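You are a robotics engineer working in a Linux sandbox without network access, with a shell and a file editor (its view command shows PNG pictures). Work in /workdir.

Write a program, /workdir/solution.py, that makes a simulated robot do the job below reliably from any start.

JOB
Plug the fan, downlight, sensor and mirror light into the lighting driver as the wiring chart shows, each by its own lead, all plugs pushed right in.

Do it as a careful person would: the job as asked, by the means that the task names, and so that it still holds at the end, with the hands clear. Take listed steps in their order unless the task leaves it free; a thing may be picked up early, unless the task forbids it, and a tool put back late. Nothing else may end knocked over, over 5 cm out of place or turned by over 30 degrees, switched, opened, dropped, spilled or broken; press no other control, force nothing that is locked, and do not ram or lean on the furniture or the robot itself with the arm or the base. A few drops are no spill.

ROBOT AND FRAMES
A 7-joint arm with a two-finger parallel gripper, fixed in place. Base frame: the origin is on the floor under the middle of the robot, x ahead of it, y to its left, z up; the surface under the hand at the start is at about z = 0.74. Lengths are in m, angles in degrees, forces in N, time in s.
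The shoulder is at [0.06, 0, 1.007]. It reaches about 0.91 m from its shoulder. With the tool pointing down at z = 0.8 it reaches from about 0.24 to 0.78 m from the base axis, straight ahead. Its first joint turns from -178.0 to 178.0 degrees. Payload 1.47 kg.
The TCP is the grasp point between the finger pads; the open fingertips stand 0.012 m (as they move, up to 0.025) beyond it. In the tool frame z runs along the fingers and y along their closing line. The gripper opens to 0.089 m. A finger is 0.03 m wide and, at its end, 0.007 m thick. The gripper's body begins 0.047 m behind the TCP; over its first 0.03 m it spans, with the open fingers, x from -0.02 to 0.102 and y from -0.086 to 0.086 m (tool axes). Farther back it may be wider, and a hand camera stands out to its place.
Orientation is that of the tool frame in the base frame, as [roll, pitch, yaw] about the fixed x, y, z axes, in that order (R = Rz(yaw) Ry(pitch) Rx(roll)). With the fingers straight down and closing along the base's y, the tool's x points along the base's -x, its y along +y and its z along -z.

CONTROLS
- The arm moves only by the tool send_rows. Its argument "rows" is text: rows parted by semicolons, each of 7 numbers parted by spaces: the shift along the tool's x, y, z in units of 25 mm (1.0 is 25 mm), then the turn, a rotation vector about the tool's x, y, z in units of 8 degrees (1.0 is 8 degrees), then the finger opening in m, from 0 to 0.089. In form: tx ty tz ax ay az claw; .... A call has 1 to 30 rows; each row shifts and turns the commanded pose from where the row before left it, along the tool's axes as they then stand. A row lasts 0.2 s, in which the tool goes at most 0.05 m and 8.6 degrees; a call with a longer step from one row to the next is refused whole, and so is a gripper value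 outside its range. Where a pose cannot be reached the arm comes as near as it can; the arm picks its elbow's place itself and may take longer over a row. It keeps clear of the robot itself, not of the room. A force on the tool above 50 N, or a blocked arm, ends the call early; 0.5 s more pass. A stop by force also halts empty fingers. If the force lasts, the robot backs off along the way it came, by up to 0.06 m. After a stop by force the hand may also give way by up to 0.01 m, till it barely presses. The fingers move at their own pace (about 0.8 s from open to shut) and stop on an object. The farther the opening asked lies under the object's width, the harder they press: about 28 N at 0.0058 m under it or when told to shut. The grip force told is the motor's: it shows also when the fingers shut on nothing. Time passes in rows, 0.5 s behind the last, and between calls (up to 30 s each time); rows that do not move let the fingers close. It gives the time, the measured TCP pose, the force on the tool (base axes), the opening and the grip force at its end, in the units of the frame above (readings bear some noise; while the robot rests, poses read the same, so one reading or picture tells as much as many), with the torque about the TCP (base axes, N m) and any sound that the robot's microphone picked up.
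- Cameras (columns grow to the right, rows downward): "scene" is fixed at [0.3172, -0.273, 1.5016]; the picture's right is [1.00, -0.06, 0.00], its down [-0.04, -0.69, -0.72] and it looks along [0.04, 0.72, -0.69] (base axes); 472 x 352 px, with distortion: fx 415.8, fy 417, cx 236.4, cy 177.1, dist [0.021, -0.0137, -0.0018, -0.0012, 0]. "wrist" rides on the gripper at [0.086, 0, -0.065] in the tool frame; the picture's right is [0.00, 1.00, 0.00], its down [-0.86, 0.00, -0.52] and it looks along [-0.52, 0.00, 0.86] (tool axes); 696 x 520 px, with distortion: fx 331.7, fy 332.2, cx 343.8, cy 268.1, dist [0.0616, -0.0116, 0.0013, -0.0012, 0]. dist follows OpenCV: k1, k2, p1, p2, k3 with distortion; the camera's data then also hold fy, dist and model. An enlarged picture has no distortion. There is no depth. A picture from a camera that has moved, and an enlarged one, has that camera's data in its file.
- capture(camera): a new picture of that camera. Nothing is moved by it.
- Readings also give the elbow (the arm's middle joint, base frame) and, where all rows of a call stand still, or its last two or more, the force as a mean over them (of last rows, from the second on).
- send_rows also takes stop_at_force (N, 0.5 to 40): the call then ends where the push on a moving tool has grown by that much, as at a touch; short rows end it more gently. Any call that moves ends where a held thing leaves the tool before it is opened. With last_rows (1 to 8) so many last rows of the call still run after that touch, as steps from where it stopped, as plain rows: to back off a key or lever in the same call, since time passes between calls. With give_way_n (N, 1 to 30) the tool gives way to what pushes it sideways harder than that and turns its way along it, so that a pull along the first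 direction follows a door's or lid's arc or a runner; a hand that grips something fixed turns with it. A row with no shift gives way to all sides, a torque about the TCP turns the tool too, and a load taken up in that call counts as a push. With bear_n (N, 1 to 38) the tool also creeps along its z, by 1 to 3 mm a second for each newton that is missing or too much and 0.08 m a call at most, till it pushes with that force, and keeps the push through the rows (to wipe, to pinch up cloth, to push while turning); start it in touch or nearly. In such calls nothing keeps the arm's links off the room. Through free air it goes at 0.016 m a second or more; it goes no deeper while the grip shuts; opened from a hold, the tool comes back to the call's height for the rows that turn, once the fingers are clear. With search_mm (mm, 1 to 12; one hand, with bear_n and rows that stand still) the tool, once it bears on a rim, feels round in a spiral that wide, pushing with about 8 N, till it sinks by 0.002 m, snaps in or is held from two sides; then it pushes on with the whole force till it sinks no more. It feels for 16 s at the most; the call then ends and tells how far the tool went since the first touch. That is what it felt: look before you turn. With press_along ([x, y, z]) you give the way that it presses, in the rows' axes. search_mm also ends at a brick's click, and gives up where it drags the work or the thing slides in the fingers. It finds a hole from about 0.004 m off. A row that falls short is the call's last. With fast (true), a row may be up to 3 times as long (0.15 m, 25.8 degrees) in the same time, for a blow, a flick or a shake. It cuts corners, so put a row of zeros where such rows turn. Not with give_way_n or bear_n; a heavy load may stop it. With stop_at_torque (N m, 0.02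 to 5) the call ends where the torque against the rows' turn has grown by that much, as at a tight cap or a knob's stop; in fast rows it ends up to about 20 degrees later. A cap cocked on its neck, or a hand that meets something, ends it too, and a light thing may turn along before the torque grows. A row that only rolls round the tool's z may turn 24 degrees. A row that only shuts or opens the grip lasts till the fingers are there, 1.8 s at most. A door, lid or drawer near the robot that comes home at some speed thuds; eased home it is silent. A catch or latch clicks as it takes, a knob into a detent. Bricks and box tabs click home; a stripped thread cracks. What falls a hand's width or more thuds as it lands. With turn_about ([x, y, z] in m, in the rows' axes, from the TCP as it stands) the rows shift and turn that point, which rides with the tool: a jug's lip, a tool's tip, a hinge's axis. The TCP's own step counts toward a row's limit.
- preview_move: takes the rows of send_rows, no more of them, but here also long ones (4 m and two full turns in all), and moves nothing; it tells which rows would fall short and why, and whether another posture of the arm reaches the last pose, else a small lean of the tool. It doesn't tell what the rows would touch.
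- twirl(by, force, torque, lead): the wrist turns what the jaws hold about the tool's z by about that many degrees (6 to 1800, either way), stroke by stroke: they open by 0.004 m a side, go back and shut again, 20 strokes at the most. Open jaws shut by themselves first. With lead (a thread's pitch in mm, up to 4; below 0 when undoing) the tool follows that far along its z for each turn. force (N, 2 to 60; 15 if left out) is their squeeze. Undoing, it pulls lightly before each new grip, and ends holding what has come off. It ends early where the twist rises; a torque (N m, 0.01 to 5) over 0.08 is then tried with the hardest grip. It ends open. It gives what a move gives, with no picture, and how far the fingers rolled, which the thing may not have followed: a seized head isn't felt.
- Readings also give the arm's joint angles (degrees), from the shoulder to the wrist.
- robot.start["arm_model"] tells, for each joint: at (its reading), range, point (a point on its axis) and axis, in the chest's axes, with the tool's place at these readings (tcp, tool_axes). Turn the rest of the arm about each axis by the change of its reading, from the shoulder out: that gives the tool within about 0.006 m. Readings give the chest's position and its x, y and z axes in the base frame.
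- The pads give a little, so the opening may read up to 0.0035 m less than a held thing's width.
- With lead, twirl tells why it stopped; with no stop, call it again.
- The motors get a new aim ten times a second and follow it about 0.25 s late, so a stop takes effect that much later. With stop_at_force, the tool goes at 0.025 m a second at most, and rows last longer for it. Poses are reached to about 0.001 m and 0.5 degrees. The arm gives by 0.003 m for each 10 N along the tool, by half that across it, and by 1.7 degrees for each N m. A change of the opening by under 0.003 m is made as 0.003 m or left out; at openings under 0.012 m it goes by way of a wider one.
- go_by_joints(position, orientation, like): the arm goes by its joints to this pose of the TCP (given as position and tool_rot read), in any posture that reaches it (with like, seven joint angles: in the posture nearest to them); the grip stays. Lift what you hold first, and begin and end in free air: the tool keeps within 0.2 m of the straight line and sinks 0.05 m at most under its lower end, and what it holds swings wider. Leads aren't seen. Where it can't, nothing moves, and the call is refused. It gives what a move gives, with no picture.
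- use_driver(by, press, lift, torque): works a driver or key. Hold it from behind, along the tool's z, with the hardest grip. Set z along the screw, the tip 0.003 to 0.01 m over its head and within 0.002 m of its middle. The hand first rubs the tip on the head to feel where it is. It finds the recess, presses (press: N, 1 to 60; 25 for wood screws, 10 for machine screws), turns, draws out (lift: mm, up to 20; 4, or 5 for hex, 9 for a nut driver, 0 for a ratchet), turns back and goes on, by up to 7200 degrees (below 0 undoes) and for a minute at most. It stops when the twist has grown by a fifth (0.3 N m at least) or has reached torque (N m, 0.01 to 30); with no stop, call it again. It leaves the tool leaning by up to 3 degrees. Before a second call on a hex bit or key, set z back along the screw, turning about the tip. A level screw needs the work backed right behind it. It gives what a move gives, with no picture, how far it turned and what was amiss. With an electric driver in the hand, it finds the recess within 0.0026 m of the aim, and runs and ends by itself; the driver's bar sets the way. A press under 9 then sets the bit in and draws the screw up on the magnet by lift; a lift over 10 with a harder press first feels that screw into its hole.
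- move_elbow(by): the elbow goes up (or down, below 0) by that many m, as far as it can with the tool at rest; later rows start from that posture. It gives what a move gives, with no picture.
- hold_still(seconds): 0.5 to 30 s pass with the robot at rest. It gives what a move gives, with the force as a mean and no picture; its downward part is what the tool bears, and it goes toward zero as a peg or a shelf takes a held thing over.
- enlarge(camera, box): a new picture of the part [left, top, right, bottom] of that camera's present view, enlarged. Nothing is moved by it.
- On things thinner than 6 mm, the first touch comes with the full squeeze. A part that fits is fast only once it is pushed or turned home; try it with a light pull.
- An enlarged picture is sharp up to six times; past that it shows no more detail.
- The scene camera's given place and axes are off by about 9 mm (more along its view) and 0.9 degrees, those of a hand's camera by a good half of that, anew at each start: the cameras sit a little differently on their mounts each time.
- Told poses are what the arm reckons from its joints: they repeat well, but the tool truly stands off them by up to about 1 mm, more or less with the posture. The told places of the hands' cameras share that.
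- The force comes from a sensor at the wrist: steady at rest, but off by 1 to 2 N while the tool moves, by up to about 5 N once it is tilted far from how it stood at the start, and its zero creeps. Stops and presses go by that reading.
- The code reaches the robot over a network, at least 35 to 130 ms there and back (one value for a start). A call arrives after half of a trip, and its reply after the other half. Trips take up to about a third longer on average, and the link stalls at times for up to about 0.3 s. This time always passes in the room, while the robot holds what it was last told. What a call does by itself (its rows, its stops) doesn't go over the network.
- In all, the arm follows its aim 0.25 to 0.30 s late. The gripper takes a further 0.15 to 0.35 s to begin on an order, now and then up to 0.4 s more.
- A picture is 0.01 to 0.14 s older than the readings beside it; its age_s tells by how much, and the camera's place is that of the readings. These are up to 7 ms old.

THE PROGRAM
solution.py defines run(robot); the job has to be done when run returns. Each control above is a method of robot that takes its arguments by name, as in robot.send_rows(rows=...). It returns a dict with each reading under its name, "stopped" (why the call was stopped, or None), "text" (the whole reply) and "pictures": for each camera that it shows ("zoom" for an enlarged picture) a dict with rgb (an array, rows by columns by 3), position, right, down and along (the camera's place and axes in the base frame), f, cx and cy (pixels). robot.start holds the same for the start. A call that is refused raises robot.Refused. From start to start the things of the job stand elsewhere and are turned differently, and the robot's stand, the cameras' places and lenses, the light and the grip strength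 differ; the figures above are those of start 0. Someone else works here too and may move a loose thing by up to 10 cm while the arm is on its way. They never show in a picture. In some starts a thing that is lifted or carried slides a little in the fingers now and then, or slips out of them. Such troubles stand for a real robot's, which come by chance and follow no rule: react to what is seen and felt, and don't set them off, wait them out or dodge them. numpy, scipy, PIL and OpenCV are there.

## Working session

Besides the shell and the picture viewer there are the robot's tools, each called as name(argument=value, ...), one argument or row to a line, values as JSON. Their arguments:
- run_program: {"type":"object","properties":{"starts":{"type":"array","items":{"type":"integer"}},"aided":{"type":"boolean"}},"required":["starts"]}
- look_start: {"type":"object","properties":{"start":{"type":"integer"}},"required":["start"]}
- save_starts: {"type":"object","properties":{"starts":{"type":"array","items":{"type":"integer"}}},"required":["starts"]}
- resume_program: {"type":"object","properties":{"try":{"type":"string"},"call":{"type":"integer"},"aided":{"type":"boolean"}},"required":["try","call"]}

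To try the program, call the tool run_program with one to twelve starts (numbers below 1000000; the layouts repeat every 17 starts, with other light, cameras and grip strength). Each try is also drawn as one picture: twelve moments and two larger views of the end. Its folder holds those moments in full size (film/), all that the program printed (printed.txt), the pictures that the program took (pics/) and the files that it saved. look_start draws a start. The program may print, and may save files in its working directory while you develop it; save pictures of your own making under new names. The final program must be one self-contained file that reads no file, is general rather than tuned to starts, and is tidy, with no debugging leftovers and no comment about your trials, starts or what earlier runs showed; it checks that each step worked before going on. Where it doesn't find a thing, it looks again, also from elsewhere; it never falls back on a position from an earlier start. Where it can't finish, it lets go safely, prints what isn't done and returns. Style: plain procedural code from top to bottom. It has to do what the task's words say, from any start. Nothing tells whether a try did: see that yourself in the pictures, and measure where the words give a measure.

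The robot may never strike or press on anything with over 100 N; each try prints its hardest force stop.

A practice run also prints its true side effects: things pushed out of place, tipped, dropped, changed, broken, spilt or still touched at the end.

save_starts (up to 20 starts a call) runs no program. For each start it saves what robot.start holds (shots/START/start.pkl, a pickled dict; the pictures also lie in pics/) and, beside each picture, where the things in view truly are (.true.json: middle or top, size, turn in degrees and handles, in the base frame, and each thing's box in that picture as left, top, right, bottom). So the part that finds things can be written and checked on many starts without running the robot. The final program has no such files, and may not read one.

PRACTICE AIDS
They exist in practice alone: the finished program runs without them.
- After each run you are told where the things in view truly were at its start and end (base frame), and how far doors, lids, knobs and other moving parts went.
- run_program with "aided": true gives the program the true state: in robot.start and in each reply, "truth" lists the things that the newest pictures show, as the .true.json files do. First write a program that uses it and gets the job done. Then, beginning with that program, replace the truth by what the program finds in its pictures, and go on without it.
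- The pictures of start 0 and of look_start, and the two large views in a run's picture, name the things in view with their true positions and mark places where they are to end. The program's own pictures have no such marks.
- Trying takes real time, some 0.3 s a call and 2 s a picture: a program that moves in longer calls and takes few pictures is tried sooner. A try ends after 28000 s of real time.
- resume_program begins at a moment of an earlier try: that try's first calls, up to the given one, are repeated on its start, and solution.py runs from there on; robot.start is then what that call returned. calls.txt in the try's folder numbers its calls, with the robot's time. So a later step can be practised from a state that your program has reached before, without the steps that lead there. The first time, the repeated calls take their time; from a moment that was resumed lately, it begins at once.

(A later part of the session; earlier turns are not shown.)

```bash
cd /workdir && cp -r src src_023 && cat > dev/odd.sh <<'EOF'
#!/bin/bash
cd /workdir
for d in runs/$1_*; do echo $d $(tail -1 $d/log.txt) held $(grep held $d/log.txt | awk '{printf "%s ", $2*1000}') $(grep -o 'thud\|pop' $d/log.txt | tr '\n' ' '); grep -h 'MOVE\|grip False\|not picked\|search\|shift\|no hold\|no way\|nothing\|doubted\|press in\|None None\|Error' $d/log.txt | sed 's/  */ /g; s/, / /g; s/: the force on the tool changed.*/FORCE/' | cut -c1-150; done
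EOF
chmod +x dev/odd.sh; dev/odd.sh 023; grep -h touch runs/023_*/log.txt | grep -v "plug in\|lay out\|press" | sed 's/[][]/ /g' | awk '{printf "%d\n",$2-0.5}' | sort -n | uniq -c | tr '\n' ';'; grep -h -B1 "search 4" runs/023_*/log.txt | grep -v "^--" | paste - -
```

```text
runs/023_start103 MB 231 cpu 68 real 1017 maps 12 held 3.6 3.6 3.6
runs/023_start107 MB 233 cpu 67 real 995 maps 11 held 3.5 3.5
runs/023_start108 MB 222 cpu 69 real 1034 maps 12 held 3.5 3.5 3.5
runs/023_start109 MB 231 cpu 68 real 1030 maps 12 held 4.1 3.6 4.1
 MOVE [-120 270 307] [0 -6 0] got [-99 250 270] [0 -5 0] F [0 0 0] 0.024 J [72 58 36 25 -27 105 -138] 
 MOVE [-120 270 307] [0 -6 0] got [-103 252 274] [0 -5 0] F [0 0 0] 0.024 J [73 57 32 24 -24 105 -139] 
runs/023_start110 MB 237 cpu 81 real 1258 maps 13 held 3.5 4 4
 press in tu=0 le=0 ro=0 ba=7 op=24 fl=1 so=0 be=6 to=0
runs/023_start111 MB 248 cpu 69 real 1044 maps 12 held 3.5 3.2 3.5
runs/023_start113 MB 231 cpu 68 real 1012 maps 12 held 3.6 3.6 4
runs/023_start114 MB 227 cpu 66 real 962 maps 11 held 3.6 3.6
runs/023_start116 MB 236 cpu 104 real 1601 maps 16 held 4 3.6 4 4
 MOVE [-231 367 119] [-150 0 0] got [-222 353 142] [-150 0 0] F [0 1 0] 0.0036 J [120 26 -29 101 14 57 11] : the arm was blocked (arm near the robot's
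 press in tu=0 le=0 ro=0 ba=7 op=24 fl=1 so=0 be=6 to=0
 press in tu=0 le=0 ro=0 ba=7 op=24 fl=1 so=0 be=6 to=0
 press in tu=0 le=0 ro=0 ba=7 op=24 fl=1 so=0 be=6 to=0
 press in tu=0 le=0 ro=0 ba=7 op=24 fl=1 so=0 be=6 to=0
runs/023_start19 MB 234 cpu 72 real 1110 maps 13 held 3.9 3.1 3.6
 grip False short 11.9 width 0.0204
 not picked
runs/023_start30 MB 231 cpu 90 real 1394 maps 14 held 4.1 3.6 3.6
 press in tu=0 le=0 ro=0 ba=7 op=24 fl=1 so=0 be=6 to=0
 press in tu=0 le=0 ro=0 ba=7 op=24 fl=1 so=0 be=6 to=0
runs/023_start34 MB 222 cpu 72 real 1158 maps 13 held 3.6 4 3.6 4
 MOVE [-250 380 39] [-150 0 0] got [-247 376 47] [-150 0 0] F [0 0 0] 0.004 J [113 33 -16 104 12 44 16] : the arm was blocked (arm near the robot's bo
      2 -11;     12 -10;     19 -9;     28 -8;     27 -7;      6 -6;      2 -5;
```

```bash
cd /workdir && ls && wc -l src/*.py && cat dev/build.sh && cat src/00_head.py src/10_camera.py src/15_colour.py
```

```text
__pycache__
dev
pics
runs
shots
solution.py
src
src_014
src_016
src_018
src_020
src_023
start0
view
   62 src/00_head.py
   90 src/10_camera.py
   33 src/15_colour.py
  141 src/20_motion.py
   47 src/30_driver.py
   77 src/31_sockets.py
   75 src/40_chart.py
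   31 src/45_survey.py
  218 src/50_leads.py
  238 src/60_grasp.py
  218 src/70_act.py
   82 src/80_plan.py
   26 src/90_run.py
 1338 total
#!/bin/bash
cd /workdir; python3 - "$@" <<'PY'
import glob,sys
parts=[open(f).read().strip('\n') for f in sorted(glob.glob('src/*.py'))+sys.argv[1:]]
open('solution.py','w').write('\n\n\n'.join(parts)+'\n')
PY
python3 -m py_compile solution.py
"""Wire four fittings to the lighting driver, each by the lead that the wiring chart names.

Most of the work is done in the row's frame: its origin is on the table under the middle of the driver's
front, x points into the sockets, y to the left along the row of boxes, and z up. A plug is held from
above with its pin along the tool's -x, so that the hand camera looks over it at the socket.
"""
import itertools

import cv2
import numpy as np
from scipy import ndimage
from scipy.optimize import least_squares, linear_sum_assignment
from scipy.sparse.csgraph import dijkstra, minimum_spanning_tree
from scipy.spatial import cKDTree
from scipy.spatial.transform import Rotation

# The robot and the parts (m).
TABLE_Z = 0.74
TABLE_FRONT, TABLE_END = -0.264, 0.60
SHOULDER = np.array([0.06, 0.0, 1.007])
WIDE_OPEN = 0.089
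AJAR = 0.024
FINGERTIP = 0.025                       # beyond the TCP, with the fingers nearly shut
BOX_HEIGHT = 0.070
CARRY_HEIGHT = 0.10
TRAVEL_HEIGHT = 0.15
SWING_HEIGHT = 0.25
TOUCH_FORCE, SNAG_FORCE, PUSH_FORCE = 4, 6, 24
MOST_STEPS = 32
MOST_STRAIN = 55
SOCKET_HEIGHT = 0.036
SOCKET_RADIUS = 0.0036
DRIVER_TOP = (0.095, 0.185)
DRIVER_LABEL = (0.041, 0.100)
PLUG_HALF = np.array([0.015, 0.007, 0.007])
PLUG_ROUNDING = 0.003
PIN_LENGTH = 0.010
CABLE_WIDTH = 0.004
LEAD_LENGTH = 0.535                     # between the middles of its plugs

# What a pixel shows. A lead's hue is log(red / green) and log(blue / green), less those of the table.
BLUE, YELLOW, RED, GREEN, DARK, BARE, HIDDEN, WANTED = range(8)
NAMES = {BLUE: "blue", YELLOW: "yellow", RED: "red", GREEN: "green"}
HUES = {BLUE: (-0.63, 0.85), YELLOW: (0.03, -0.92), RED: (0.87, 0.14), GREEN: (-0.85, -0.17)}
DIMMEST = {BLUE: 0.30, YELLOW: 0.55, RED: 0.42, GREEN: 0.27}        # anything dimmer is its glow or its reflection

BASE_FRAME = (np.zeros(3), np.eye(3))
FINGERS_DOWN = np.diag([-1.0, 1.0, -1.0])



# Where the hand camera stands to measure the sockets: x, y, z, and the tool's heading and pitch.
SOCKET_VIEWS = ((-0.09, 0.36, 0.19, -55, 0), (-0.16, 0.28, 0.15, 10, 25), (-0.14, 0.22, 0.18, 30, 5),
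                (-0.16, 0.12, 0.15, 0, 25), (-0.16, -0.02, 0.15, -10, 25), (-0.09, 0.0, 0.19, -65, 0),
                (-0.16, -0.15, 0.15, -20, 25), (-0.16, -0.28, 0.15, -25, 25), (-0.10, -0.22, 0.19, -70, 0))

# The hand as blocks, each from some height over the fingertips on: that height, its least and greatest tool x,
# and how far it stands out beyond a finger's pad.
FINGER_WIDTH, FINGER_END = 0.030, 0.007
HAND = ((0.0, -0.015, 0.015, 0.007), (0.016, -0.015, 0.015, 0.014), (0.043, -0.017, 0.017, 0.021),
        (0.051, -0.019, 0.019, 0.027), (0.057, -0.020, 0.020, 0.033), (0.062, -0.020, 0.020, 0.043),
        (0.066, -0.020, 0.020, 0.051), (0.071, -0.022, 0.103, 0.040), (0.095, -0.040, 0.103, 0.051))
# ---------------------------------------------------------------- camera geometry

def unit(v):
    v = np.asarray(v, float)
    return v / np.maximum(np.linalg.norm(v, axis=-1, keepdims=True), 1e-12)


def level(heading):
    """The level unit vector of a heading in degrees."""
    return np.array([np.cos(np.radians(heading)), np.sin(np.radians(heading)), 0.0])


def bearing(v):
    return float(np.degrees(np.arctan2(v[1], v[0])))


def wrap(angle):
    return (angle + 180.0) % 360.0 - 180.0


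def as_view(picture, frame, mount):
    """A picture with its camera put into the given frame and corrected by the mount's error."""
    origin, basis = frame
    axes = np.array([picture["right"], picture["down"], picture["along"]], float)
    left, _, right = np.linalg.svd(axes)
    axes = left @ right @ basis
    eye = (np.asarray(picture["position"], float) - origin) @ basis + mount[:3] @ axes
    return {"told": picture, "rgb": np.asarray(picture["rgb"])[..., :3], "eye": eye,
            "axes": Rotation.from_rotvec(mount[3:]).as_matrix() @ axes,
            "focus": np.array([picture["f"], picture.get("fy", picture["f"])], float),
            "centre": np.array([picture["cx"], picture["cy"]], float),
            "dist": np.asarray(picture.get("dist", np.zeros(5)), float)}


def distort(xy, dist):
    k1, k2, p1, p2, k3 = dist
    x, y = xy[..., 0], xy[..., 1]
    r2 = x * x + y * y
    gain = 1 + r2 * (k1 + r2 * (k2 + r2 * k3))
    return np.stack([x * gain + 2 * p1 * x * y + p2 * (r2 + 2 * x * x),
                     y * gain + 2 * p2 * x * y + p1 * (r2 + 2 * y * y)], -1)


def project(view, points):
    """The pixels of points; those behind or far beside the camera land outside the picture."""
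    local = (np.asarray(points, float) - view["eye"]) @ view["axes"].T
    xy = local[..., :2] / np.maximum(local[..., 2:], 1e-6)
    far = (xy ** 2).sum(-1, keepdims=True) > 2.5
    return np.where(far, -1000.0, distort(np.where(far, 0.0, xy), view["dist"]) * view["focus"] + view["centre"])


def rays(view, pixels):
    seen = (np.asarray(pixels, float) - view["centre"]) / view["focus"]
    xy = seen
    for _ in range(8):
        xy = xy + seen - distort(xy, view["dist"])
    return unit(np.concatenate([xy, np.ones_like(xy[..., :1])], -1) @ view["axes"])


def on_plane(view, pixels, axis, value):
    """Where the pixels' rays meet the plane on which the given coordinate has the given value."""
    ray = rays(view, pixels)
    return view["eye"] + ray * ((value - view["eye"][axis]) / ray[..., axis])[..., None]


def grid(corner, across, down, columns, rows):
    """The points of a flat grid, as an array of rows by columns by 3."""
    i, j = np.meshgrid(np.arange(columns), np.arange(rows))
    return np.asarray(corner, float) + i[..., None] * np.asarray(across) + j[..., None] * np.asarray(down)


def sample(view, image, points):
    """The image's values at the points, and which of the points are in the picture."""
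    uv = project(view, points).astype(np.float32)
    height, width = image.shape[:2]
    inside = (uv[..., 0] >= 0) & (uv[..., 1] >= 0) & (uv[..., 0] <= width - 1) & (uv[..., 1] <= height - 1)
    if image.ndim == 3:
        return cv2.remap(image, uv[..., 0], uv[..., 1], cv2.INTER_LINEAR), inside
    return ndimage.map_coordinates(image, [uv[..., 1], uv[..., 0]], np.float32, order=1), inside


def grey(view):
    return view["rgb"].astype(np.float32).mean(2)


def disc(diameter):
    size = max(1, int(round(diameter))) | 1
    return cv2.getStructuringElement(cv2.MORPH_ELLIPSE, (size, size))


def chroma(rgb):
    """log(red / green) and log(blue / green): the same in light and shade."""
    smooth = cv2.GaussianBlur(rgb.astype(np.float32), (0, 0), 0.8) + 4
    return np.log(smooth[..., [0, 2]] / smooth[..., 1:2])


def colours_in(job, view):
    """The picture with each pixel marked as a lead's colour, as DARK, or as BARE."""
    if "colours" not in view:
        tint = chroma(view["rgb"]) - job["table_colour"]
        brightness = cv2.GaussianBlur(view["rgb"].max(2).astype(np.float32), (0, 0), 0.8)
        brightness /= np.percentile(brightness, 70)
        marks = np.where(brightness < 0.33, DARK, BARE).astype(np.uint8)
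        for colour, hue in HUES.items():
            hue = np.array(hue, np.float32) / np.dot(hue, hue)
            toward, aside = tint @ hue, np.abs(tint[..., 0] * hue[1] - tint[..., 1] * hue[0])
            palest = np.where((brightness > 1.15) & (colour == YELLOW), 0.38, 0.5)
            strong = (toward > palest) & (aside < 0.45 * toward) & (brightness > DIMMEST[colour])
            gloss = (toward > 0.25) & (aside < toward) & (brightness > 0.9) & ndimage.binary_fill_holes(strong)
            marks[strong | gloss] = colour
        view["colours"] = marks
    return view["colours"]


def colours_at(job, view, points, marks=None):
    """The marks of the points in the hand camera's picture; HIDDEN outside it and behind the fingers."""
    marks = colours_in(job, view) if marks is None else marks
    uv = np.rint(project(view, points)).astype(int)
    inside = ((uv >= 0) & (uv < marks.shape[::-1])).all(-1)
    local = (points - view["eye"]) @ view["axes"].T
    across, down = local[..., 0] / local[..., 2], local[..., 1] / local[..., 2]
    seen = inside & ((down < 0.085) | (np.abs(across) > 0.14 + 0.72 * down))
    return np.where(seen, marks[uv[..., 1] * seen, uv[..., 0] * seen], HIDDEN).astype(np.uint8)
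```

```bash
cd /workdir && cat src/20_motion.py src/30_driver.py src/31_sockets.py
```

```text
# ---------------------------------------------------------------- moving and looking

def tool_axes(heading, pitch=0.0, roll=0.0):
    """The tool's axes: its -x has that heading, pitch swings the fingers ahead, roll swings them to the left."""
    return Rotation.from_euler("ZXY", [heading, roll, -pitch], degrees=True).as_matrix() @ FINGERS_DOWN


def shoulder(job):
    origin, basis = job["frame"]
    return (SHOULDER - origin) @ basis


def azimuth(job, point):
    """The heading from the shoulder to a point."""
    return bearing(point - shoulder(job))


def tool_pose(job):
    """The TCP and the tool's heading, pitch and roll. The heading counts the wrist's whole turns."""
    origin, basis = job["frame"]
    reading = job["reading"]
    position = (np.array(reading["position"], float) - origin) @ basis
    axes = basis.T @ Rotation.from_euler("xyz", reading["tool_rot"], degrees=True).as_matrix()
    heading, roll, pitch = Rotation.from_matrix(axes @ FINGERS_DOWN).as_euler("ZXY", degrees=True)
    by_wrist = azimuth(job, position) - 180.0 - reading["joint angles"][6]
    return position, np.array([by_wrist + wrap(heading - by_wrist), -pitch, roll])


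def rows_between(job, start, end, step, turn_step):
    """The rows of a straight move from one position and set of angles to another."""
    shift, turn = np.subtract(end[0], start[0]), np.subtract(end[1], start[1])
    count = int(np.ceil(max(np.linalg.norm(shift) / step, np.abs(turn).sum() / turn_step, 1.0)))
    axes = [tool_axes(*(start[1] + turn * k / count)) for k in range(count + 1)]
    return [[*(shift / count @ a / 0.025), *(Rotation.from_matrix(a.T @ b).as_rotvec(degrees=True) / 8.0), job["claw"]]
            for a, b in zip(axes, axes[1:])]


def as_text(rows):
    return "; ".join(" ".join(f"{value:.5f}" for value in row) for row in rows)


def send(job, rows, **options):
    job["reading"] = job["robot"].send_rows(rows=as_text(rows), **options)
    job["heard"] += str(job["reading"].get("heard", ""))
    return job["reading"]


def move(job, position, angles=None, step=0.04, **options):
    """Go in a straight line to a position and to a heading, pitch and roll. Tells whether the tool got there."""
    start = tool_pose(job)
    angles = start[1] if angles is None else angles
    rows = rows_between(job, start, (position, angles), step, 8.0)
    for first in range(0, len(rows), 30):
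        reading = send(job, rows[first:first + 30], **options)
        if reading["stopped"] or "out of reach" in reading["text"]:
            break
    reached, reached_angles = tool_pose(job)
    say_move(job, position, angles, options)
    return (not reading["stopped"] and np.linalg.norm(reached - position) < 0.004
            and np.abs(reached_angles - angles).max() < 3.0)


def facing(job, point):
    """The heading nearest to the boxes' that the wrist can take over that point."""
    return min(azimuth(job, point) - 10.0, 0.0)


def overhang(position, angles):
    """By how much, to the left, the hand or the wrist would stand out over an end of the table, where a wall may be."""
    ys = (position + np.array([[0, 0, 0], [0.08, 0, -0.08], [0, 0, -0.33]]) @ tool_axes(*angles).T)[:, 1]
    return max(ys.max() - TABLE_END + 0.06, 0.0) + min(ys.min() + TABLE_END - 0.06, 0.0)


def unwind(job, position):
    """If the elbow has swung aside or the wrist is wound up, go up, and by the joints to a plain posture over that place."""
    origin, basis = job["frame"]
    x, y = np.clip(position[0], -0.16, -0.12), np.clip(position[1], -0.25, 0.25)
    position = np.array([x, y, max(position[2], SWING_HEIGHT)])
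    (start, angles), joints, heading = tool_pose(job), job["reading"]["joint angles"], facing(job, position)
    if abs(joints[0] - bearing(job["reading"]["position"] - SHOULDER)) < 45 and abs(angles[0] - heading) < 120:
        return
    move(job, [start[0], start[1], max(start[2], SWING_HEIGHT)])
    move(job, [min(start[0], -0.12), np.clip(start[1], -0.3, 0.3), max(start[2], SWING_HEIGHT)])
    place = origin + basis @ position
    like = [bearing(place - SHOULDER), 20, 0, 100, 0, 60, azimuth(job, position) - 180 - heading]
    orientation = Rotation.from_matrix(basis @ tool_axes(heading)).as_euler("xyz", degrees=True)
    try:
        if tool_pose(job)[0][2] > SWING_HEIGHT - 0.04:
            job["reading"] = job["robot"].go_by_joints(position=place.tolist(), orientation=orientation.tolist(), like=like)
    except job["robot"].Refused as refusal:
        print("The arm keeps its posture:", refusal)


def within_reach(job, poses):
    """Whether the arm could go through these poses from where it stands."""
    if any(overhang(*pose) for pose in poses):
        return False
    poses = [tool_pose(job)] + list(poses)
    rows = [row for a, b in zip(poses, poses[1:]) for row in rows_between(job, a, b, 0.25, 45.0)]
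    return "short" not in job["robot"].preview_move(rows=as_text(rows))["text"]


def set_claw(job, opening):
    """Open or shut the fingers; gives the width that they came to."""
    job["claw"] = opening
    return send(job, [[0, 0, 0, 0, 0, 0, opening]])["grip_width"]


def look(job, camera="wrist", box=None):
    if box is None:
        picture = job["robot"].capture(camera=camera)["pictures"][camera]
    else:
        picture = job["robot"].enlarge(camera=camera, box=[int(v) for v in box])["pictures"]["zoom"]
    return as_view(picture, job["frame"], job["mount"] if camera == "wrist" else np.zeros(6))


def look_from(job, eye, angles):
    """Put the hand camera at that place, with the tool at those angles, and take a picture."""
    position = np.asarray(eye, float) - tool_axes(*angles) @ job["eye"]
    position[1] -= overhang(position, angles)
    unwind(job, position)
    if not move(job, position, angles):
        unwind(job, position)
        move(job, position, angles)
    return look(job)


def close_up(job, view, target, size):
    """The part of the hand camera's view that shows that much around the target, enlarged."""
    height, width = view["rgb"].shape[:2]
    half = np.array([width / height, 1.0]) * view["focus"][0] * size / 2 / np.linalg.norm(target - view["eye"])
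    half = np.minimum(half, [width / 2, height / 2])
    middle = np.clip(project(view, target), half, [width, height] - half)
    return look(job, box=[*(middle - half), *(middle + half)])


def look_at(job, target, eye):
    """A picture from that place, with the target clear of the fingers."""
    heading = min(facing(job, target), facing(job, eye))
    pitch = 0.7 * np.degrees(np.arctan2(np.subtract(target, eye) @ level(heading), eye[2] - target[2])) - 12.0
    return look_from(job, eye, (heading, pitch, 0.0))
# ---------------------------------------------------------------- the driver, the fittings and their sockets

def row_frame(origin, heading):
    return np.asarray(origin, float), Rotation.from_euler("z", heading, degrees=True).as_matrix()


def driver_frame(view):
    """The row's frame, roughly, from the driver's black top with its white label; None if that isn't in view."""
    step = 0.004
    points = grid([-0.9, -0.9, TABLE_Z + BOX_HEIGHT], [0, step, 0], [step, 0, 0], 450, 450)
    top, inside = sample(view, np.log(cv2.GaussianBlur(grey(view), (0, 0), 0.7) + 8), points)
    offsets = grid([-30 * step, -30 * step, 0], [0, step, 0], [step, 0, 0], 61, 61)
    best, frame = 0.86, None
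    for heading in np.arange(0, 180, 2.5):
        deep, wide = np.abs(offsets @ level(heading)), np.abs(offsets @ level(heading + 90))
        lid = (deep < DRIVER_TOP[0] / 2 - step) & (wide < DRIVER_TOP[1] / 2 - step)
        label = (deep < DRIVER_LABEL[0] / 2) & (wide < DRIVER_LABEL[1] / 2)
        weight = (lid / lid.sum()).astype(np.float32)
        pattern = (weight * (label - label[lid].mean()) / label[lid].std()).astype(np.float32)
        variance = cv2.filter2D(top * top, -1, weight) - cv2.filter2D(top, -1, weight) ** 2
        score = cv2.filter2D(top, -1, pattern) / np.sqrt(np.maximum(variance, 0.04))
        score[cv2.filter2D(inside.astype(np.float32), -1, weight) < 0.999] = 0
        at = np.unravel_index(score.argmax(), score.shape)
        if score[at] > best:
            ahead = heading if level(heading) @ (points[at] - SHOULDER) > 0 else heading - 180
            best = score[at]
            frame = row_frame(points[at] - level(ahead) * DRIVER_TOP[0] / 2 - [0, 0, BOX_HEIGHT], ahead)
    return frame


def find_driver(job):
    """Set the row's frame from the first pictures, or else by looking round from above."""
    for picture in job["robot"].start["pictures"].values():
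        frame = driver_frame(as_view(picture, BASE_FRAME, np.zeros(6)))
        if frame is not None:
            job["frame"] = frame
            return True
    here = azimuth(job, tool_pose(job)[0])
    for swing in (0, -40, -80, -40, 0, 40, 80):
        move(job, SHOULDER + level(here + swing) * 0.38 + [0, 0, 0.11], (here + swing - 20, 5, 0))
        frame = driver_frame(look(job)) or driver_frame(look(job, "scene"))
        if frame is not None:
            job["frame"] = frame
            return True
    return False


def peak_offset(before, at, after):
    return 0.5 * (before - after) / min(before - 2 * at + after, -1e-9)


def holes_in(view, left, right, reach):
    """The sockets seen on the row's front between two values of y, within reach of the sockets' height.

    Each comes as its pixel and whether it is a port of the driver (a bright ring) or a fitting's (a dark dot)."""
    step, margin = 0.0004, 16
    columns, rows = int((left - right) / step) + 2 * margin, int(2 * reach / step) + 2 * margin
    corner = np.array([0, left + margin * step, SOCKET_HEIGHT + reach + margin * step])
    front, inside = sample(view, grey(view), grid(corner, [0, -step, 0], [0, 0, -step], columns, rows))
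    radius = np.hypot(*np.mgrid[-margin:margin + 1, -margin:margin + 1]) * step
    dot = cv2.GaussianBlur((radius > SOCKET_RADIUS).astype(np.float32), (0, 0), 1.2)
    ring = np.exp(-0.5 * ((radius - SOCKET_RADIUS) / 0.0006) ** 2).astype(np.float32) + 0.3 * dot
    inner = np.s_[margin:-margin, margin:-margin]
    whole = ndimage.minimum_filter(inside, 2 * margin + 1)[inner]
    around = cv2.blur(front, (2 * margin + 1, 2 * margin + 1))[inner]
    middle = cv2.blur(front, (7, 7))[inner]
    holes = []
    for is_port, pattern, least, plausible in ((True, ring, 0.6, middle < 1.1 * around), (False, dot, 0.85, middle < 0.5 * around)):
        score = cv2.matchTemplate(front, pattern, cv2.TM_CCOEFF_NORMED)
        peaks = (score == ndimage.maximum_filter(score, 2 * margin)) & (score > least) & whole & plausible
        for j, i in np.argwhere(peaks[1:-1, 1:-1]) + 1:
            across = i + margin + peak_offset(*score[j, i - 1:i + 2])
            down = j + margin + peak_offset(*score[j - 1:j + 2, i])
            holes.append((project(view, corner - [0, across * step, down * step]), is_port))
    return holes


def gather_holes(job, pictures, with_ports):
    """The sightings of sockets in the pictures, from left to right in one group for each socket."""
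    sightings = []
    for picture in pictures:
        view = as_view(picture, job["frame"], job["mount"])
        for pixel, is_port in holes_in(view, 0.5, -0.5, 0.02):
            if with_ports or not is_port:
                sightings.append({"picture": picture, "pixel": pixel, "is_port": is_port,
                                  "at": on_plane(view, pixel, 2, SOCKET_HEIGHT)})
    sightings.sort(key=lambda s: -s["at"][1])
    gaps = [k for k in range(1, len(sightings))
            if sightings[k - 1]["at"][1] - sightings[k]["at"][1] > (0.012 if with_ports else 0.04)]
    groups = [sightings[a:b] for a, b in zip([0] + gaps, gaps + [len(sightings)])]
    return [group for group in groups if len(group) >= 2]


def calibrate(job, groups):
    """Fit the camera's mount and the sockets' places to the sightings, and lay the row's frame through the sockets.

    Gives the median error in pixels."""
    def pixel_errors(x):
        return np.concatenate([project(as_view(s["picture"], job["frame"], x[:6]), place) - s["pixel"]
                               for group, place in zip(groups, x[6:].reshape(-1, 3)) for s in group])

    def errors(x):
        places = x[6:].reshape(-1, 3)
        off_line = places[:, 0] - np.polyval(np.polyfit(places[:, 1], places[:, 0], 1), places[:, 1])
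        return np.concatenate([pixel_errors(x), x[:3] / 0.015, x[3:6] / 0.03, off_line / 0.001,
                               (places[:, 2] - places[:, 2].mean()) / 0.001])

    guess = np.concatenate([job["mount"]] + [np.median([s["at"] for s in group], 0) for group in groups])
    x = least_squares(errors, guess, x_scale=0.001, loss="soft_l1").x
    error = float(np.median(np.abs(pixel_errors(x))))
    origin, basis = job["frame"]
    places = x[6:].reshape(-1, 3)
    ports = [place for place, group in zip(places, groups) if group[0]["is_port"]]
    slope, offset = np.polyfit(places[:, 1], places[:, 0], 1)
    middle = np.mean(ports, 0)[1] if len(ports) == 4 else 0.0
    new_origin = origin + basis @ [offset + slope * middle, middle, places[:, 2].mean() - SOCKET_HEIGHT]
    job["frame"] = row_frame(new_origin, bearing(basis @ [1.0, -slope, 0.0]))
    job["mount"] = x[:6]
    job["sockets"] = [{"at": (origin + basis @ place - new_origin) @ job["frame"][1], "is_port": group[0]["is_port"],
                       "pictures": [s["picture"] for s in group], "plugged": False, "stands_out": False, "presses": 0}
                      for place, group in zip(places, groups)]
    return error
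```

```bash
cd /workdir && cat src/40_chart.py src/45_survey.py
```

```text
# ---------------------------------------------------------------- the wiring chart

def lettering(patch, dark):
    """The word or digit in a patch, cut to its own bounds and scaled to one size; None if there is none."""
    ink = cv2.normalize(-patch if dark else patch, None, 0, 255, cv2.NORM_MINMAX).astype(np.uint8)
    mask = cv2.threshold(ink, 0, 1, cv2.THRESH_OTSU)[1]
    height, width = mask.shape
    letters = [(x, y, x + w, y + h) for x, y, w, h, _ in cv2.connectedComponentsWithStats(mask)[2][1:]
               if x > 0 and y > 0 and x + w < width and y + h < height and h > 0.25 * height]
    if not letters:
        return None
    (left, top), (right, bottom) = np.min(letters, 0)[:2], np.max(letters, 0)[2:]
    sign = cv2.resize(ink[top:bottom, left:right].astype(np.float32), (96 if dark else 16, 20), interpolation=cv2.INTER_AREA)
    sign = cv2.GaussianBlur(sign, (0, 0), 1.0).ravel()
    return unit(sign - sign.mean())


def socket_labels(job, socket):
    """The lettering over a socket, as each picture of it shows it."""
    step, width = 0.0004, 0.030 if socket["is_port"] else 0.088
    points = grid(socket["at"] + [0, width / 2, 0.031], [0, -step, 0], [0, 0, -step], int(width / step), 62)
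    labels = []
    for picture in socket["pictures"]:
        view = as_view(picture, job["frame"], job["mount"])
        patch, inside = sample(view, grey(view), points)
        labels.append(lettering(patch, not socket["is_port"]) if inside.all() else None)
    return [label for label in labels if label is not None]


def chart_rows(job, view):
    """For each colour, the digit to the left of its bar on the chart and the word to the right; None if not in view."""
    bars = {}
    for colour in HUES:
        count, parts, stats, _ = cv2.connectedComponentsWithStats(np.uint8(colours_in(job, view) == colour))
        if count < 2:
            return None
        pixels = np.argwhere(parts == 1 + stats[1:, cv2.CC_STAT_AREA].argmax())[:, ::-1].astype(float)
        middle = pixels.mean(0)
        way = np.linalg.svd(pixels - middle, full_matrices=False)[2][0]
        ends = middle + np.percentile((pixels - middle) @ way, [0.5, 99.5])[:, None] * way
        bars[colour] = ends[np.argsort(-rays(view, ends)[:, 1])]
    order = sorted(bars, key=lambda colour: -rays(view, bars[colour].mean(0))[2])
    sheet = np.array([[(0, row), (1, row)] for row in range(len(order))], float).reshape(-1, 2)
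    to_picture = cv2.findHomography(sheet, np.concatenate([bars[colour] for colour in order]))[0]
    if to_picture is None:
        return None

    def patch(left, right, row):
        spots = np.stack(np.meshgrid(np.arange(left, right, 0.004), row + np.arange(-0.55, 0.27, 0.012)), -1)
        pixels = cv2.perspectiveTransform(spots, to_picture).astype(np.float32)
        return cv2.remap(grey(view), pixels, None, cv2.INTER_CUBIC)

    rows = {colour: (lettering(patch(-0.30, -0.04, row), False), lettering(patch(1.03, 1.90, row), True))
            for row, colour in enumerate(order)}
    return None if any(sign is None for pair in rows.values() for sign in pair) else rows


def match_chart(job, rows, spare):
    """For each colour, the port and the fitting's socket whose labels its row of the chart repeats; None if in doubt.

    Of either kind, that many labels may stay unclear and be told by the others."""
    wiring = {colour: [] for colour in rows}
    for side, is_port in enumerate((True, False)):
        sockets = [s for s in job["sockets"] if s["is_port"] == is_port]
        labels = [socket_labels(job, s) for s in sockets]
        likeness = np.array([[max([label @ row[side] for label in seen], default=0.0) for seen in labels]
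                             for row in rows.values()])
        chosen = linear_sum_assignment(-likeness)[1]
        if sum(alike[k] < max(0.6, alike.max()) for alike, k in zip(likeness, chosen)) > spare:
            return None
        for colour, k in zip(rows, chosen):
            wiring[colour].append(sockets[k])
    return wiring


def read_chart(job):
    """For each colour, its port and its fitting's socket. In doubt it looks again at the chart and at the labels."""
    for y, heading in ((0.0, -10.0), (0.12, -25.0), (-0.12, 5.0), (0.12, 0.0), (-0.12, -25.0)):
        rows = chart_rows(job, look_from(job, (-0.08 - abs(y) / 2, y, 0.36), (heading, 33.0, 0.0)))
        wiring = rows and match_chart(job, rows, 1 if y else 0)
        if wiring:
            return wiring
        for socket in job["sockets"]:
            socket["pictures"].append(look_at(job, socket["at"] + [0, 0, 0.035], socket["at"] + [-0.15, y / 3, 0.14])["told"])
    return None


def survey(job):
    """Find the driver, measure the eight sockets and the hand camera's mount. Tells whether all were found."""
    if not find_driver(job):
        return False
    view = look_from(job, (-0.16, 0.0, 0.34), (-10.0, 0.0, 0.0))
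    job["frame"] = driver_frame(as_view(view["told"], BASE_FRAME, job["mount"])) or job["frame"]
    view = as_view(view["told"], job["frame"], job["mount"])
    tint, inside = sample(view, chroma(view["rgb"]), grid([-0.04, 0.25, 0], [0, -0.005, 0], [-0.005, 0, 0], 100, 30))
    job["table_colour"] = np.median(tint[inside], 0)
    pictures = []
    for shift in (0.0, 0.04, -0.04):
        for x, y, z, heading, pitch in SOCKET_VIEWS:
            pictures.append(look_from(job, (x, y + shift, z), (heading, pitch, 0.0))["told"])
        for with_ports in (False, True):
            groups = gather_holes(job, pictures, with_ports)
            error = calibrate(job, groups) if len(groups) >= 3 else np.inf
        if error < 1.0 and [s["is_port"] for s in job["sockets"]].count(True) == 4 and len(job["sockets"]) == 8:
            return True
    return False
```

```bash
cd /workdir && cat src/50_leads.py
```

```text
# ---------------------------------------------------------------- the leads and their plugs

def plug_axes(angles):
    """A plug's axes, x toward its pin, from its heading, its pin's rise and its roll in degrees."""
    return Rotation.from_euler("ZYX", [angles[0], -angles[1], angles[2]], degrees=True).as_matrix()


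def table_map(job, views, points):
    """The marks of a flat grid of points, each from the view that sees it most nearly from above."""
    marks, nearest = np.full(points.shape[:2], HIDDEN, np.uint8), np.full(points.shape[:2], np.inf)
    for view in views:
        shown = colours_in(job, view).copy()
        for socket in job["sockets"]:
            if socket["plugged"]:
                corners = socket["at"] + np.array(list(itertools.product((0.0, -0.032), (-0.009, 0.009), (-0.009, 0.009))))
                cv2.fillConvexPoly(shown, cv2.convexHull(np.int32(project(view, corners))), DARK)
        seen = colours_at(job, view, points, shown)
        seen[(points[..., 0] > 0.002) & (np.abs(points[..., 1]) < DRIVER_TOP[1] / 2 + 0.01)] = HIDDEN
        distance = np.where(seen == HIDDEN, np.inf, np.linalg.norm(points - view["eye"], axis=-1))
        marks, nearest = np.where(distance < nearest, seen, marks), np.minimum(distance, nearest)
    return marks


def plugs_on_map(marks, points, colour):
    """The middles and headings (either way round) of the patches of that colour that are too wide for cable."""
    step = np.linalg.norm(points[0, 1] - points[0, 0])
    own = np.uint8(marks == colour)
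    crossed = cv2.morphologyEx(own, cv2.MORPH_CLOSE, disc(0.009 / step)) & (marks < DARK)
    count, patches = cv2.connectedComponents(cv2.morphologyEx(own | crossed, cv2.MORPH_OPEN, disc(0.011 / step)))
    plugs = []
    for k in range(1, count):
        patch = points[patches == k]
        middle = patch.mean(0)
        if (own[patches == k]).sum() * step ** 2 > 0.00017:
            plugs.append((len(patch), middle, bearing(np.linalg.svd(patch - middle, full_matrices=False)[2][0])))
    return [plug[1:] for plug in sorted(plugs, key=lambda plug: -plug[0])]


def outline(view, at, angles):
    """Points evenly spread along the outline of a plug's body, as the camera sees it."""
    axes, sight = plug_axes(angles), unit(at - view["eye"])
    first = unit(np.cross(sight, axes[:, 0] + 0.01 * axes[:, 1]))
    turn = np.linspace(0, 2 * np.pi, 97)[:, None] + 0.01
    normals = np.cos(turn) * first + np.sin(turn) * np.cross(sight, first)
    for _ in range(2):
        rim = at + np.tanh(40 * normals @ axes) * (PLUG_HALF - PLUG_ROUNDING) @ axes.T + PLUG_ROUNDING * normals
        seen = unit(rim - view["eye"])
        normals = unit(normals - seen * (normals * seen).sum(-1, keepdims=True))
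    pixels = project(view, rim)
    along = np.concatenate([[0], np.cumsum(np.linalg.norm(np.diff(pixels, axis=0), axis=1))])
    even = np.linspace(0, along[-1], 60, endpoint=False)
    return np.stack([np.interp(even, along, pixels[:, k]) for k in (0, 1)], -1)


def edge_distances(job, view, colour, at):
    """For each pixel, how far it lies outside that colour's edge, in mm at the plug."""
    marks = colours_in(job, view)
    scale = 1000 * np.linalg.norm(at - view["eye"]) / view["focus"][0]
    own = cv2.morphologyEx(np.uint8(marks == colour), cv2.MORPH_CLOSE, disc(2.0 / scale))
    own = cv2.morphologyEx(own, cv2.MORPH_OPEN, disc(4.5 / scale))
    outside, inside = (cv2.distanceTransform(mask, cv2.DIST_L2, cv2.DIST_MASK_PRECISE) for mask in (1 - own, own))
    return cv2.GaussianBlur(np.minimum(outside, 1000) - inside + own - 0.5, (0, 0), 0.7) * scale


def fit_plug(job, views, colour, at, angles):
    """Fit a plug's body to that colour's edges in the views. Its "fit" is the share of its outline that lies on them."""
    edges = [edge_distances(job, view, colour, at) for view in views]

    def misses(x):
        return np.concatenate([ndimage.map_coordinates(edge, outline(view, x[:3], x[3:]).T[::-1], order=1, mode="nearest")
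                               for view, edge in zip(views, edges)])

    x = np.concatenate([at, angles])
    for tolerance in (2.0, 0.4):
        x = least_squares(lambda x: np.append(misses(x), x[4:] / 60), x, x_scale=[0.001] * 3 + [3.0] * 3,
                          loss="cauchy", f_scale=tolerance, max_nfev=25).x
    return {"colour": colour, "at": x[:3], "angles": x[3:], "fit": np.mean(np.abs(misses(x)) < 1.0)}


def turn_pin_ahead(job, views, plug):
    """Turn the plug's angles round if its black boot and its cable lie ahead of it."""
    axes, votes = plug_axes(plug["angles"]), 0.0
    for side in (1, -1):
        boot, cable = (plug["at"] + grid([side * start, -0.002, 0], [side * 0.001, 0, 0], [0, 0.001, 0], 7, 5) @ axes.T
                       for start in (0.017, 0.028))
        for view in views:
            votes += side * (np.mean(colours_at(job, view, boot) == DARK) + np.mean(colours_at(job, view, cable) == plug["colour"]))
    if votes > 0:
        plug["angles"] = np.array([plug["angles"][0] + 180, -plug["angles"][1], -plug["angles"][2]])
    plug["angles"][0] = wrap(plug["angles"][0])


def lead_points(job, views, middle, reach):
    """The leads near there, at the heights on which the views agree, as rows of x, y, z and colour.

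    A raised point is left out if the map has cable behind it in each view: two legs side by side give such ghosts."""
    across = np.arange(-reach, reach, 0.0015)
    points = np.stack(np.meshgrid(middle[0] + across, middle[1] + across, np.arange(-0.0085, 0.07, 0.0015)), -1)
    seen, found = np.stack([colours_at(job, view, points) for view in views]), []
    eyes = np.array([[view["eye"]] for view in views])
    for colour in HUES:
        agreed = np.isin(seen, (colour, HIDDEN)).all(0) & ((seen == colour).sum(0) >= 2) & (seen[-1] == colour) & (points[..., 0] < 0)
        raised = agreed & (points[..., 2] > 0.018)
        behind = eyes + (points[raised] - eyes) * (eyes[..., 2:] - CABLE_WIDTH / 2) / (eyes - points[raised])[..., 2:]
        bare = cKDTree(job["points"][job["points"][:, 3] == colour, :2]).query(behind[..., :2])[0] > 0.005
        agreed[raised] = (bare & (seen[:, raised] == colour)).any(0)
        support = ndimage.gaussian_filter(agreed.astype(np.float32), (1.7, 1.7, 1.3))
        best = points[agreed & (support == support.max(2, keepdims=True)) & (support > 0.06)]
        found.append(np.column_stack([best, np.full(len(best), colour)]))
    return np.concatenate(found)


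def seat(socket):
    """Where the middle of a plug's body is when it is right in."""
    return socket["at"] - [PLUG_HALF[0], 0, 0]


def looks_seated(job, socket, views):
    """Whether the views show a plug's body right up to the socket."""
    nose = grid(socket["at"] + [-0.0045, -0.002, PLUG_HALF[2]], [-0.001, 0, 0], [0, 0.002, 0], 2, 3)
    marks = np.array([colours_at(job, view, nose) for view in views])
    return np.sum(marks < DARK) > np.sum((marks == DARK) | (marks == BARE))


def look_over_table(job):
    """Map the table in front of the boxes, and see whether the plugs that were put in are still right in."""
    stops = np.array([0.27, 0.09, -0.09, -0.29])[::1 if tool_pose(job)[0][1] > 0 else -1]
    views = [look_at(job, np.array([-0.14, y, 0.0]), np.array([-0.2, y, 0.38])) for y in stops]
    for socket in job["sockets"]:
        if socket["plugged"] and not looks_seated(job, socket, views):
            socket["plugged"] = looks_seated(job, socket, look_closely(job, seat(socket))[1])
            say("doubted", socket["at"] * 1000, socket["plugged"])
    points = grid([0.04, 0.55, PLUG_HALF[2]], [0, -0.001, 0], [-0.001, 0, 0], 1100, 345)
    read_map(job, table_map(job, views, points), points)
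    say("map", sum(e["kind"] == "map" for e in LOG), "t", round(job["reading"]["time_s"]), "in", sum(s["plugged"] for s in job["sockets"]))
    note(job, "map", views=[v["told"] for v in views], marks=table_map(job, views, points))


def look_closely(job, spot):
    """Three views of a spot, the last from nearly straight above, and the same three enlarged."""
    x, y, _ = spot - level(azimuth(job, spot)) * max(np.linalg.norm((spot - shoulder(job))[:2]) - 0.61, 0)
    side, between = 0.1 if tool_pose(job)[0][1] > y else -0.1, np.clip(y, -0.3, 0.3)
    eyes = ([x - 0.11, between + side, 0.19], [x - 0.11, between - side, 0.19], [min(x, -0.05), y, 0.23])
    views, enlarged = [], []
    for eye in eyes:
        views.append(look_at(job, spot, np.array(eye)))
        enlarged.append(close_up(job, views[-1], spot, 0.08))
    unwind(job, spot)
    return views, enlarged


def pins_and_boots(job, view, spot):
    """Points on both ends of the plugs that lie beside the spot, as rows of x, y, z and DARK."""
    points = grid(spot + [0.08, 0.08, 0], [0, -0.001, 0], [-0.001, 0, 0], 160, 160)
    marks, found = table_map(job, [view], points), [np.zeros((0, 3))]
    for colour in HUES:
        for middle, heading in plugs_on_map(marks, points, colour):
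            for ahead in (level(heading), -level(heading)) if np.linalg.norm(middle - spot) > 0.009 else ():
                aside = 0.002 * np.cross(ahead, [0, 0, 1])
                found.append(grid(middle + 0.016 * ahead - aside + [0, 0, 0.003], 0.0015 * ahead, aside, 7, 3).reshape(-1, 3))
    return np.pad(np.concatenate(found), ((0, 0), (0, 1)), constant_values=DARK)


def measure_plug(job, views, enlarged, colour, spot):
    """The pose of that colour's plug at the spot; None if there is none or it can't be made out."""
    points = grid(spot + [0.04, 0.04, 0], [0, -0.001, 0], [-0.001, 0, 0], 80, 80)
    patches = plugs_on_map(table_map(job, views[-1:], points), points, colour)
    if not patches:
        return None
    middle, heading = min(patches, key=lambda patch: np.linalg.norm(patch[0] - spot))
    for rise, aside, swing in ((0, 0, 0), (0.01, 0, 0), (0, 0, 90), (0.022, 0, 0), (0, 0.008, 0), (0, -0.008, 0)):
        plug = fit_plug(job, enlarged, colour, middle + [0, 0, rise] + aside * level(heading + 90), [heading + swing, 0, 0])
        if plug["fit"] > 0.6:
            turn_pin_ahead(job, views, plug)
            if plug["at"][2] < PLUG_HALF[2] + 0.0013 and abs(plug["angles"][1]) < 6:
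                plug["at"][2], plug["angles"][1] = PLUG_HALF[2], 0.0
            return plug
    return None


def empty_sockets(job, colour):
    return [socket for socket in job["wiring"][colour] if not socket["plugged"]]


def filled_seats(job, colour):
    return [seat(socket) for socket in job["wiring"][colour] if socket["plugged"]]


def along_cable(points, source):
    """How far along their lead the points are from the source; stretches that are covered are bridged."""
    tree = cKDTree(points[:, :2])
    links = minimum_spanning_tree(tree.sparse_distance_matrix(tree, 0.09)).maximum(tree.sparse_distance_matrix(tree, 0.007))
    gap, nearest = tree.query(source[:2])
    return gap + dijkstra(links, directed=False, indices=nearest)


def read_map(job, marks, points):
    """Note the leads' points on the map, as rows of x, y, z and colour, and for each lead: its loose plugs, the one
    nearest to the boxes or the edge first, its cable, how far along it each point is from the nearest loose plug,
    and whether its other end hangs over the table's edge."""
    shown = (marks < DARK)[::2, ::2]
    job["points"], job["leads"] = np.column_stack([points[::2, ::2][shown], marks[::2, ::2][shown]]), {}
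    for colour in job["wiring"]:
        cable, seats = job["points"][job["points"][:, 3] == colour, :3], filled_seats(job, colour)
        spots = [middle for middle, _ in plugs_on_map(marks, points, colour) if middle[0] > TABLE_FRONT - 0.005]
        spots = sorted(spots[:2 - len(seats)], key=lambda spot: -abs(spot[0] + 0.18))
        if not len(cable):
            lengths = np.zeros(0)
        elif spots:
            lengths = np.min([along_cable(cable, spot) for spot in spots], 0)
        elif seats:
            lengths = LEAD_LENGTH - along_cable(cable, seats[0])
        else:
            lengths = along_cable(cable, cable[np.nan_to_num(along_cable(cable, cable.mean(0)), posinf=0).argmax()])
        cable, lengths = cable[np.isfinite(lengths)], lengths[np.isfinite(lengths)]
        hangs = len(spots) == 1 and lengths.max() < 0.7 * LEAD_LENGTH and cable[:, 0].min() < TABLE_FRONT + 0.01
        job["leads"][colour] = {"spots": spots, "cable": cable, "hangs": hangs,
                                "lengths": lengths if seats else np.minimum(lengths, LEAD_LENGTH - lengths)}
```

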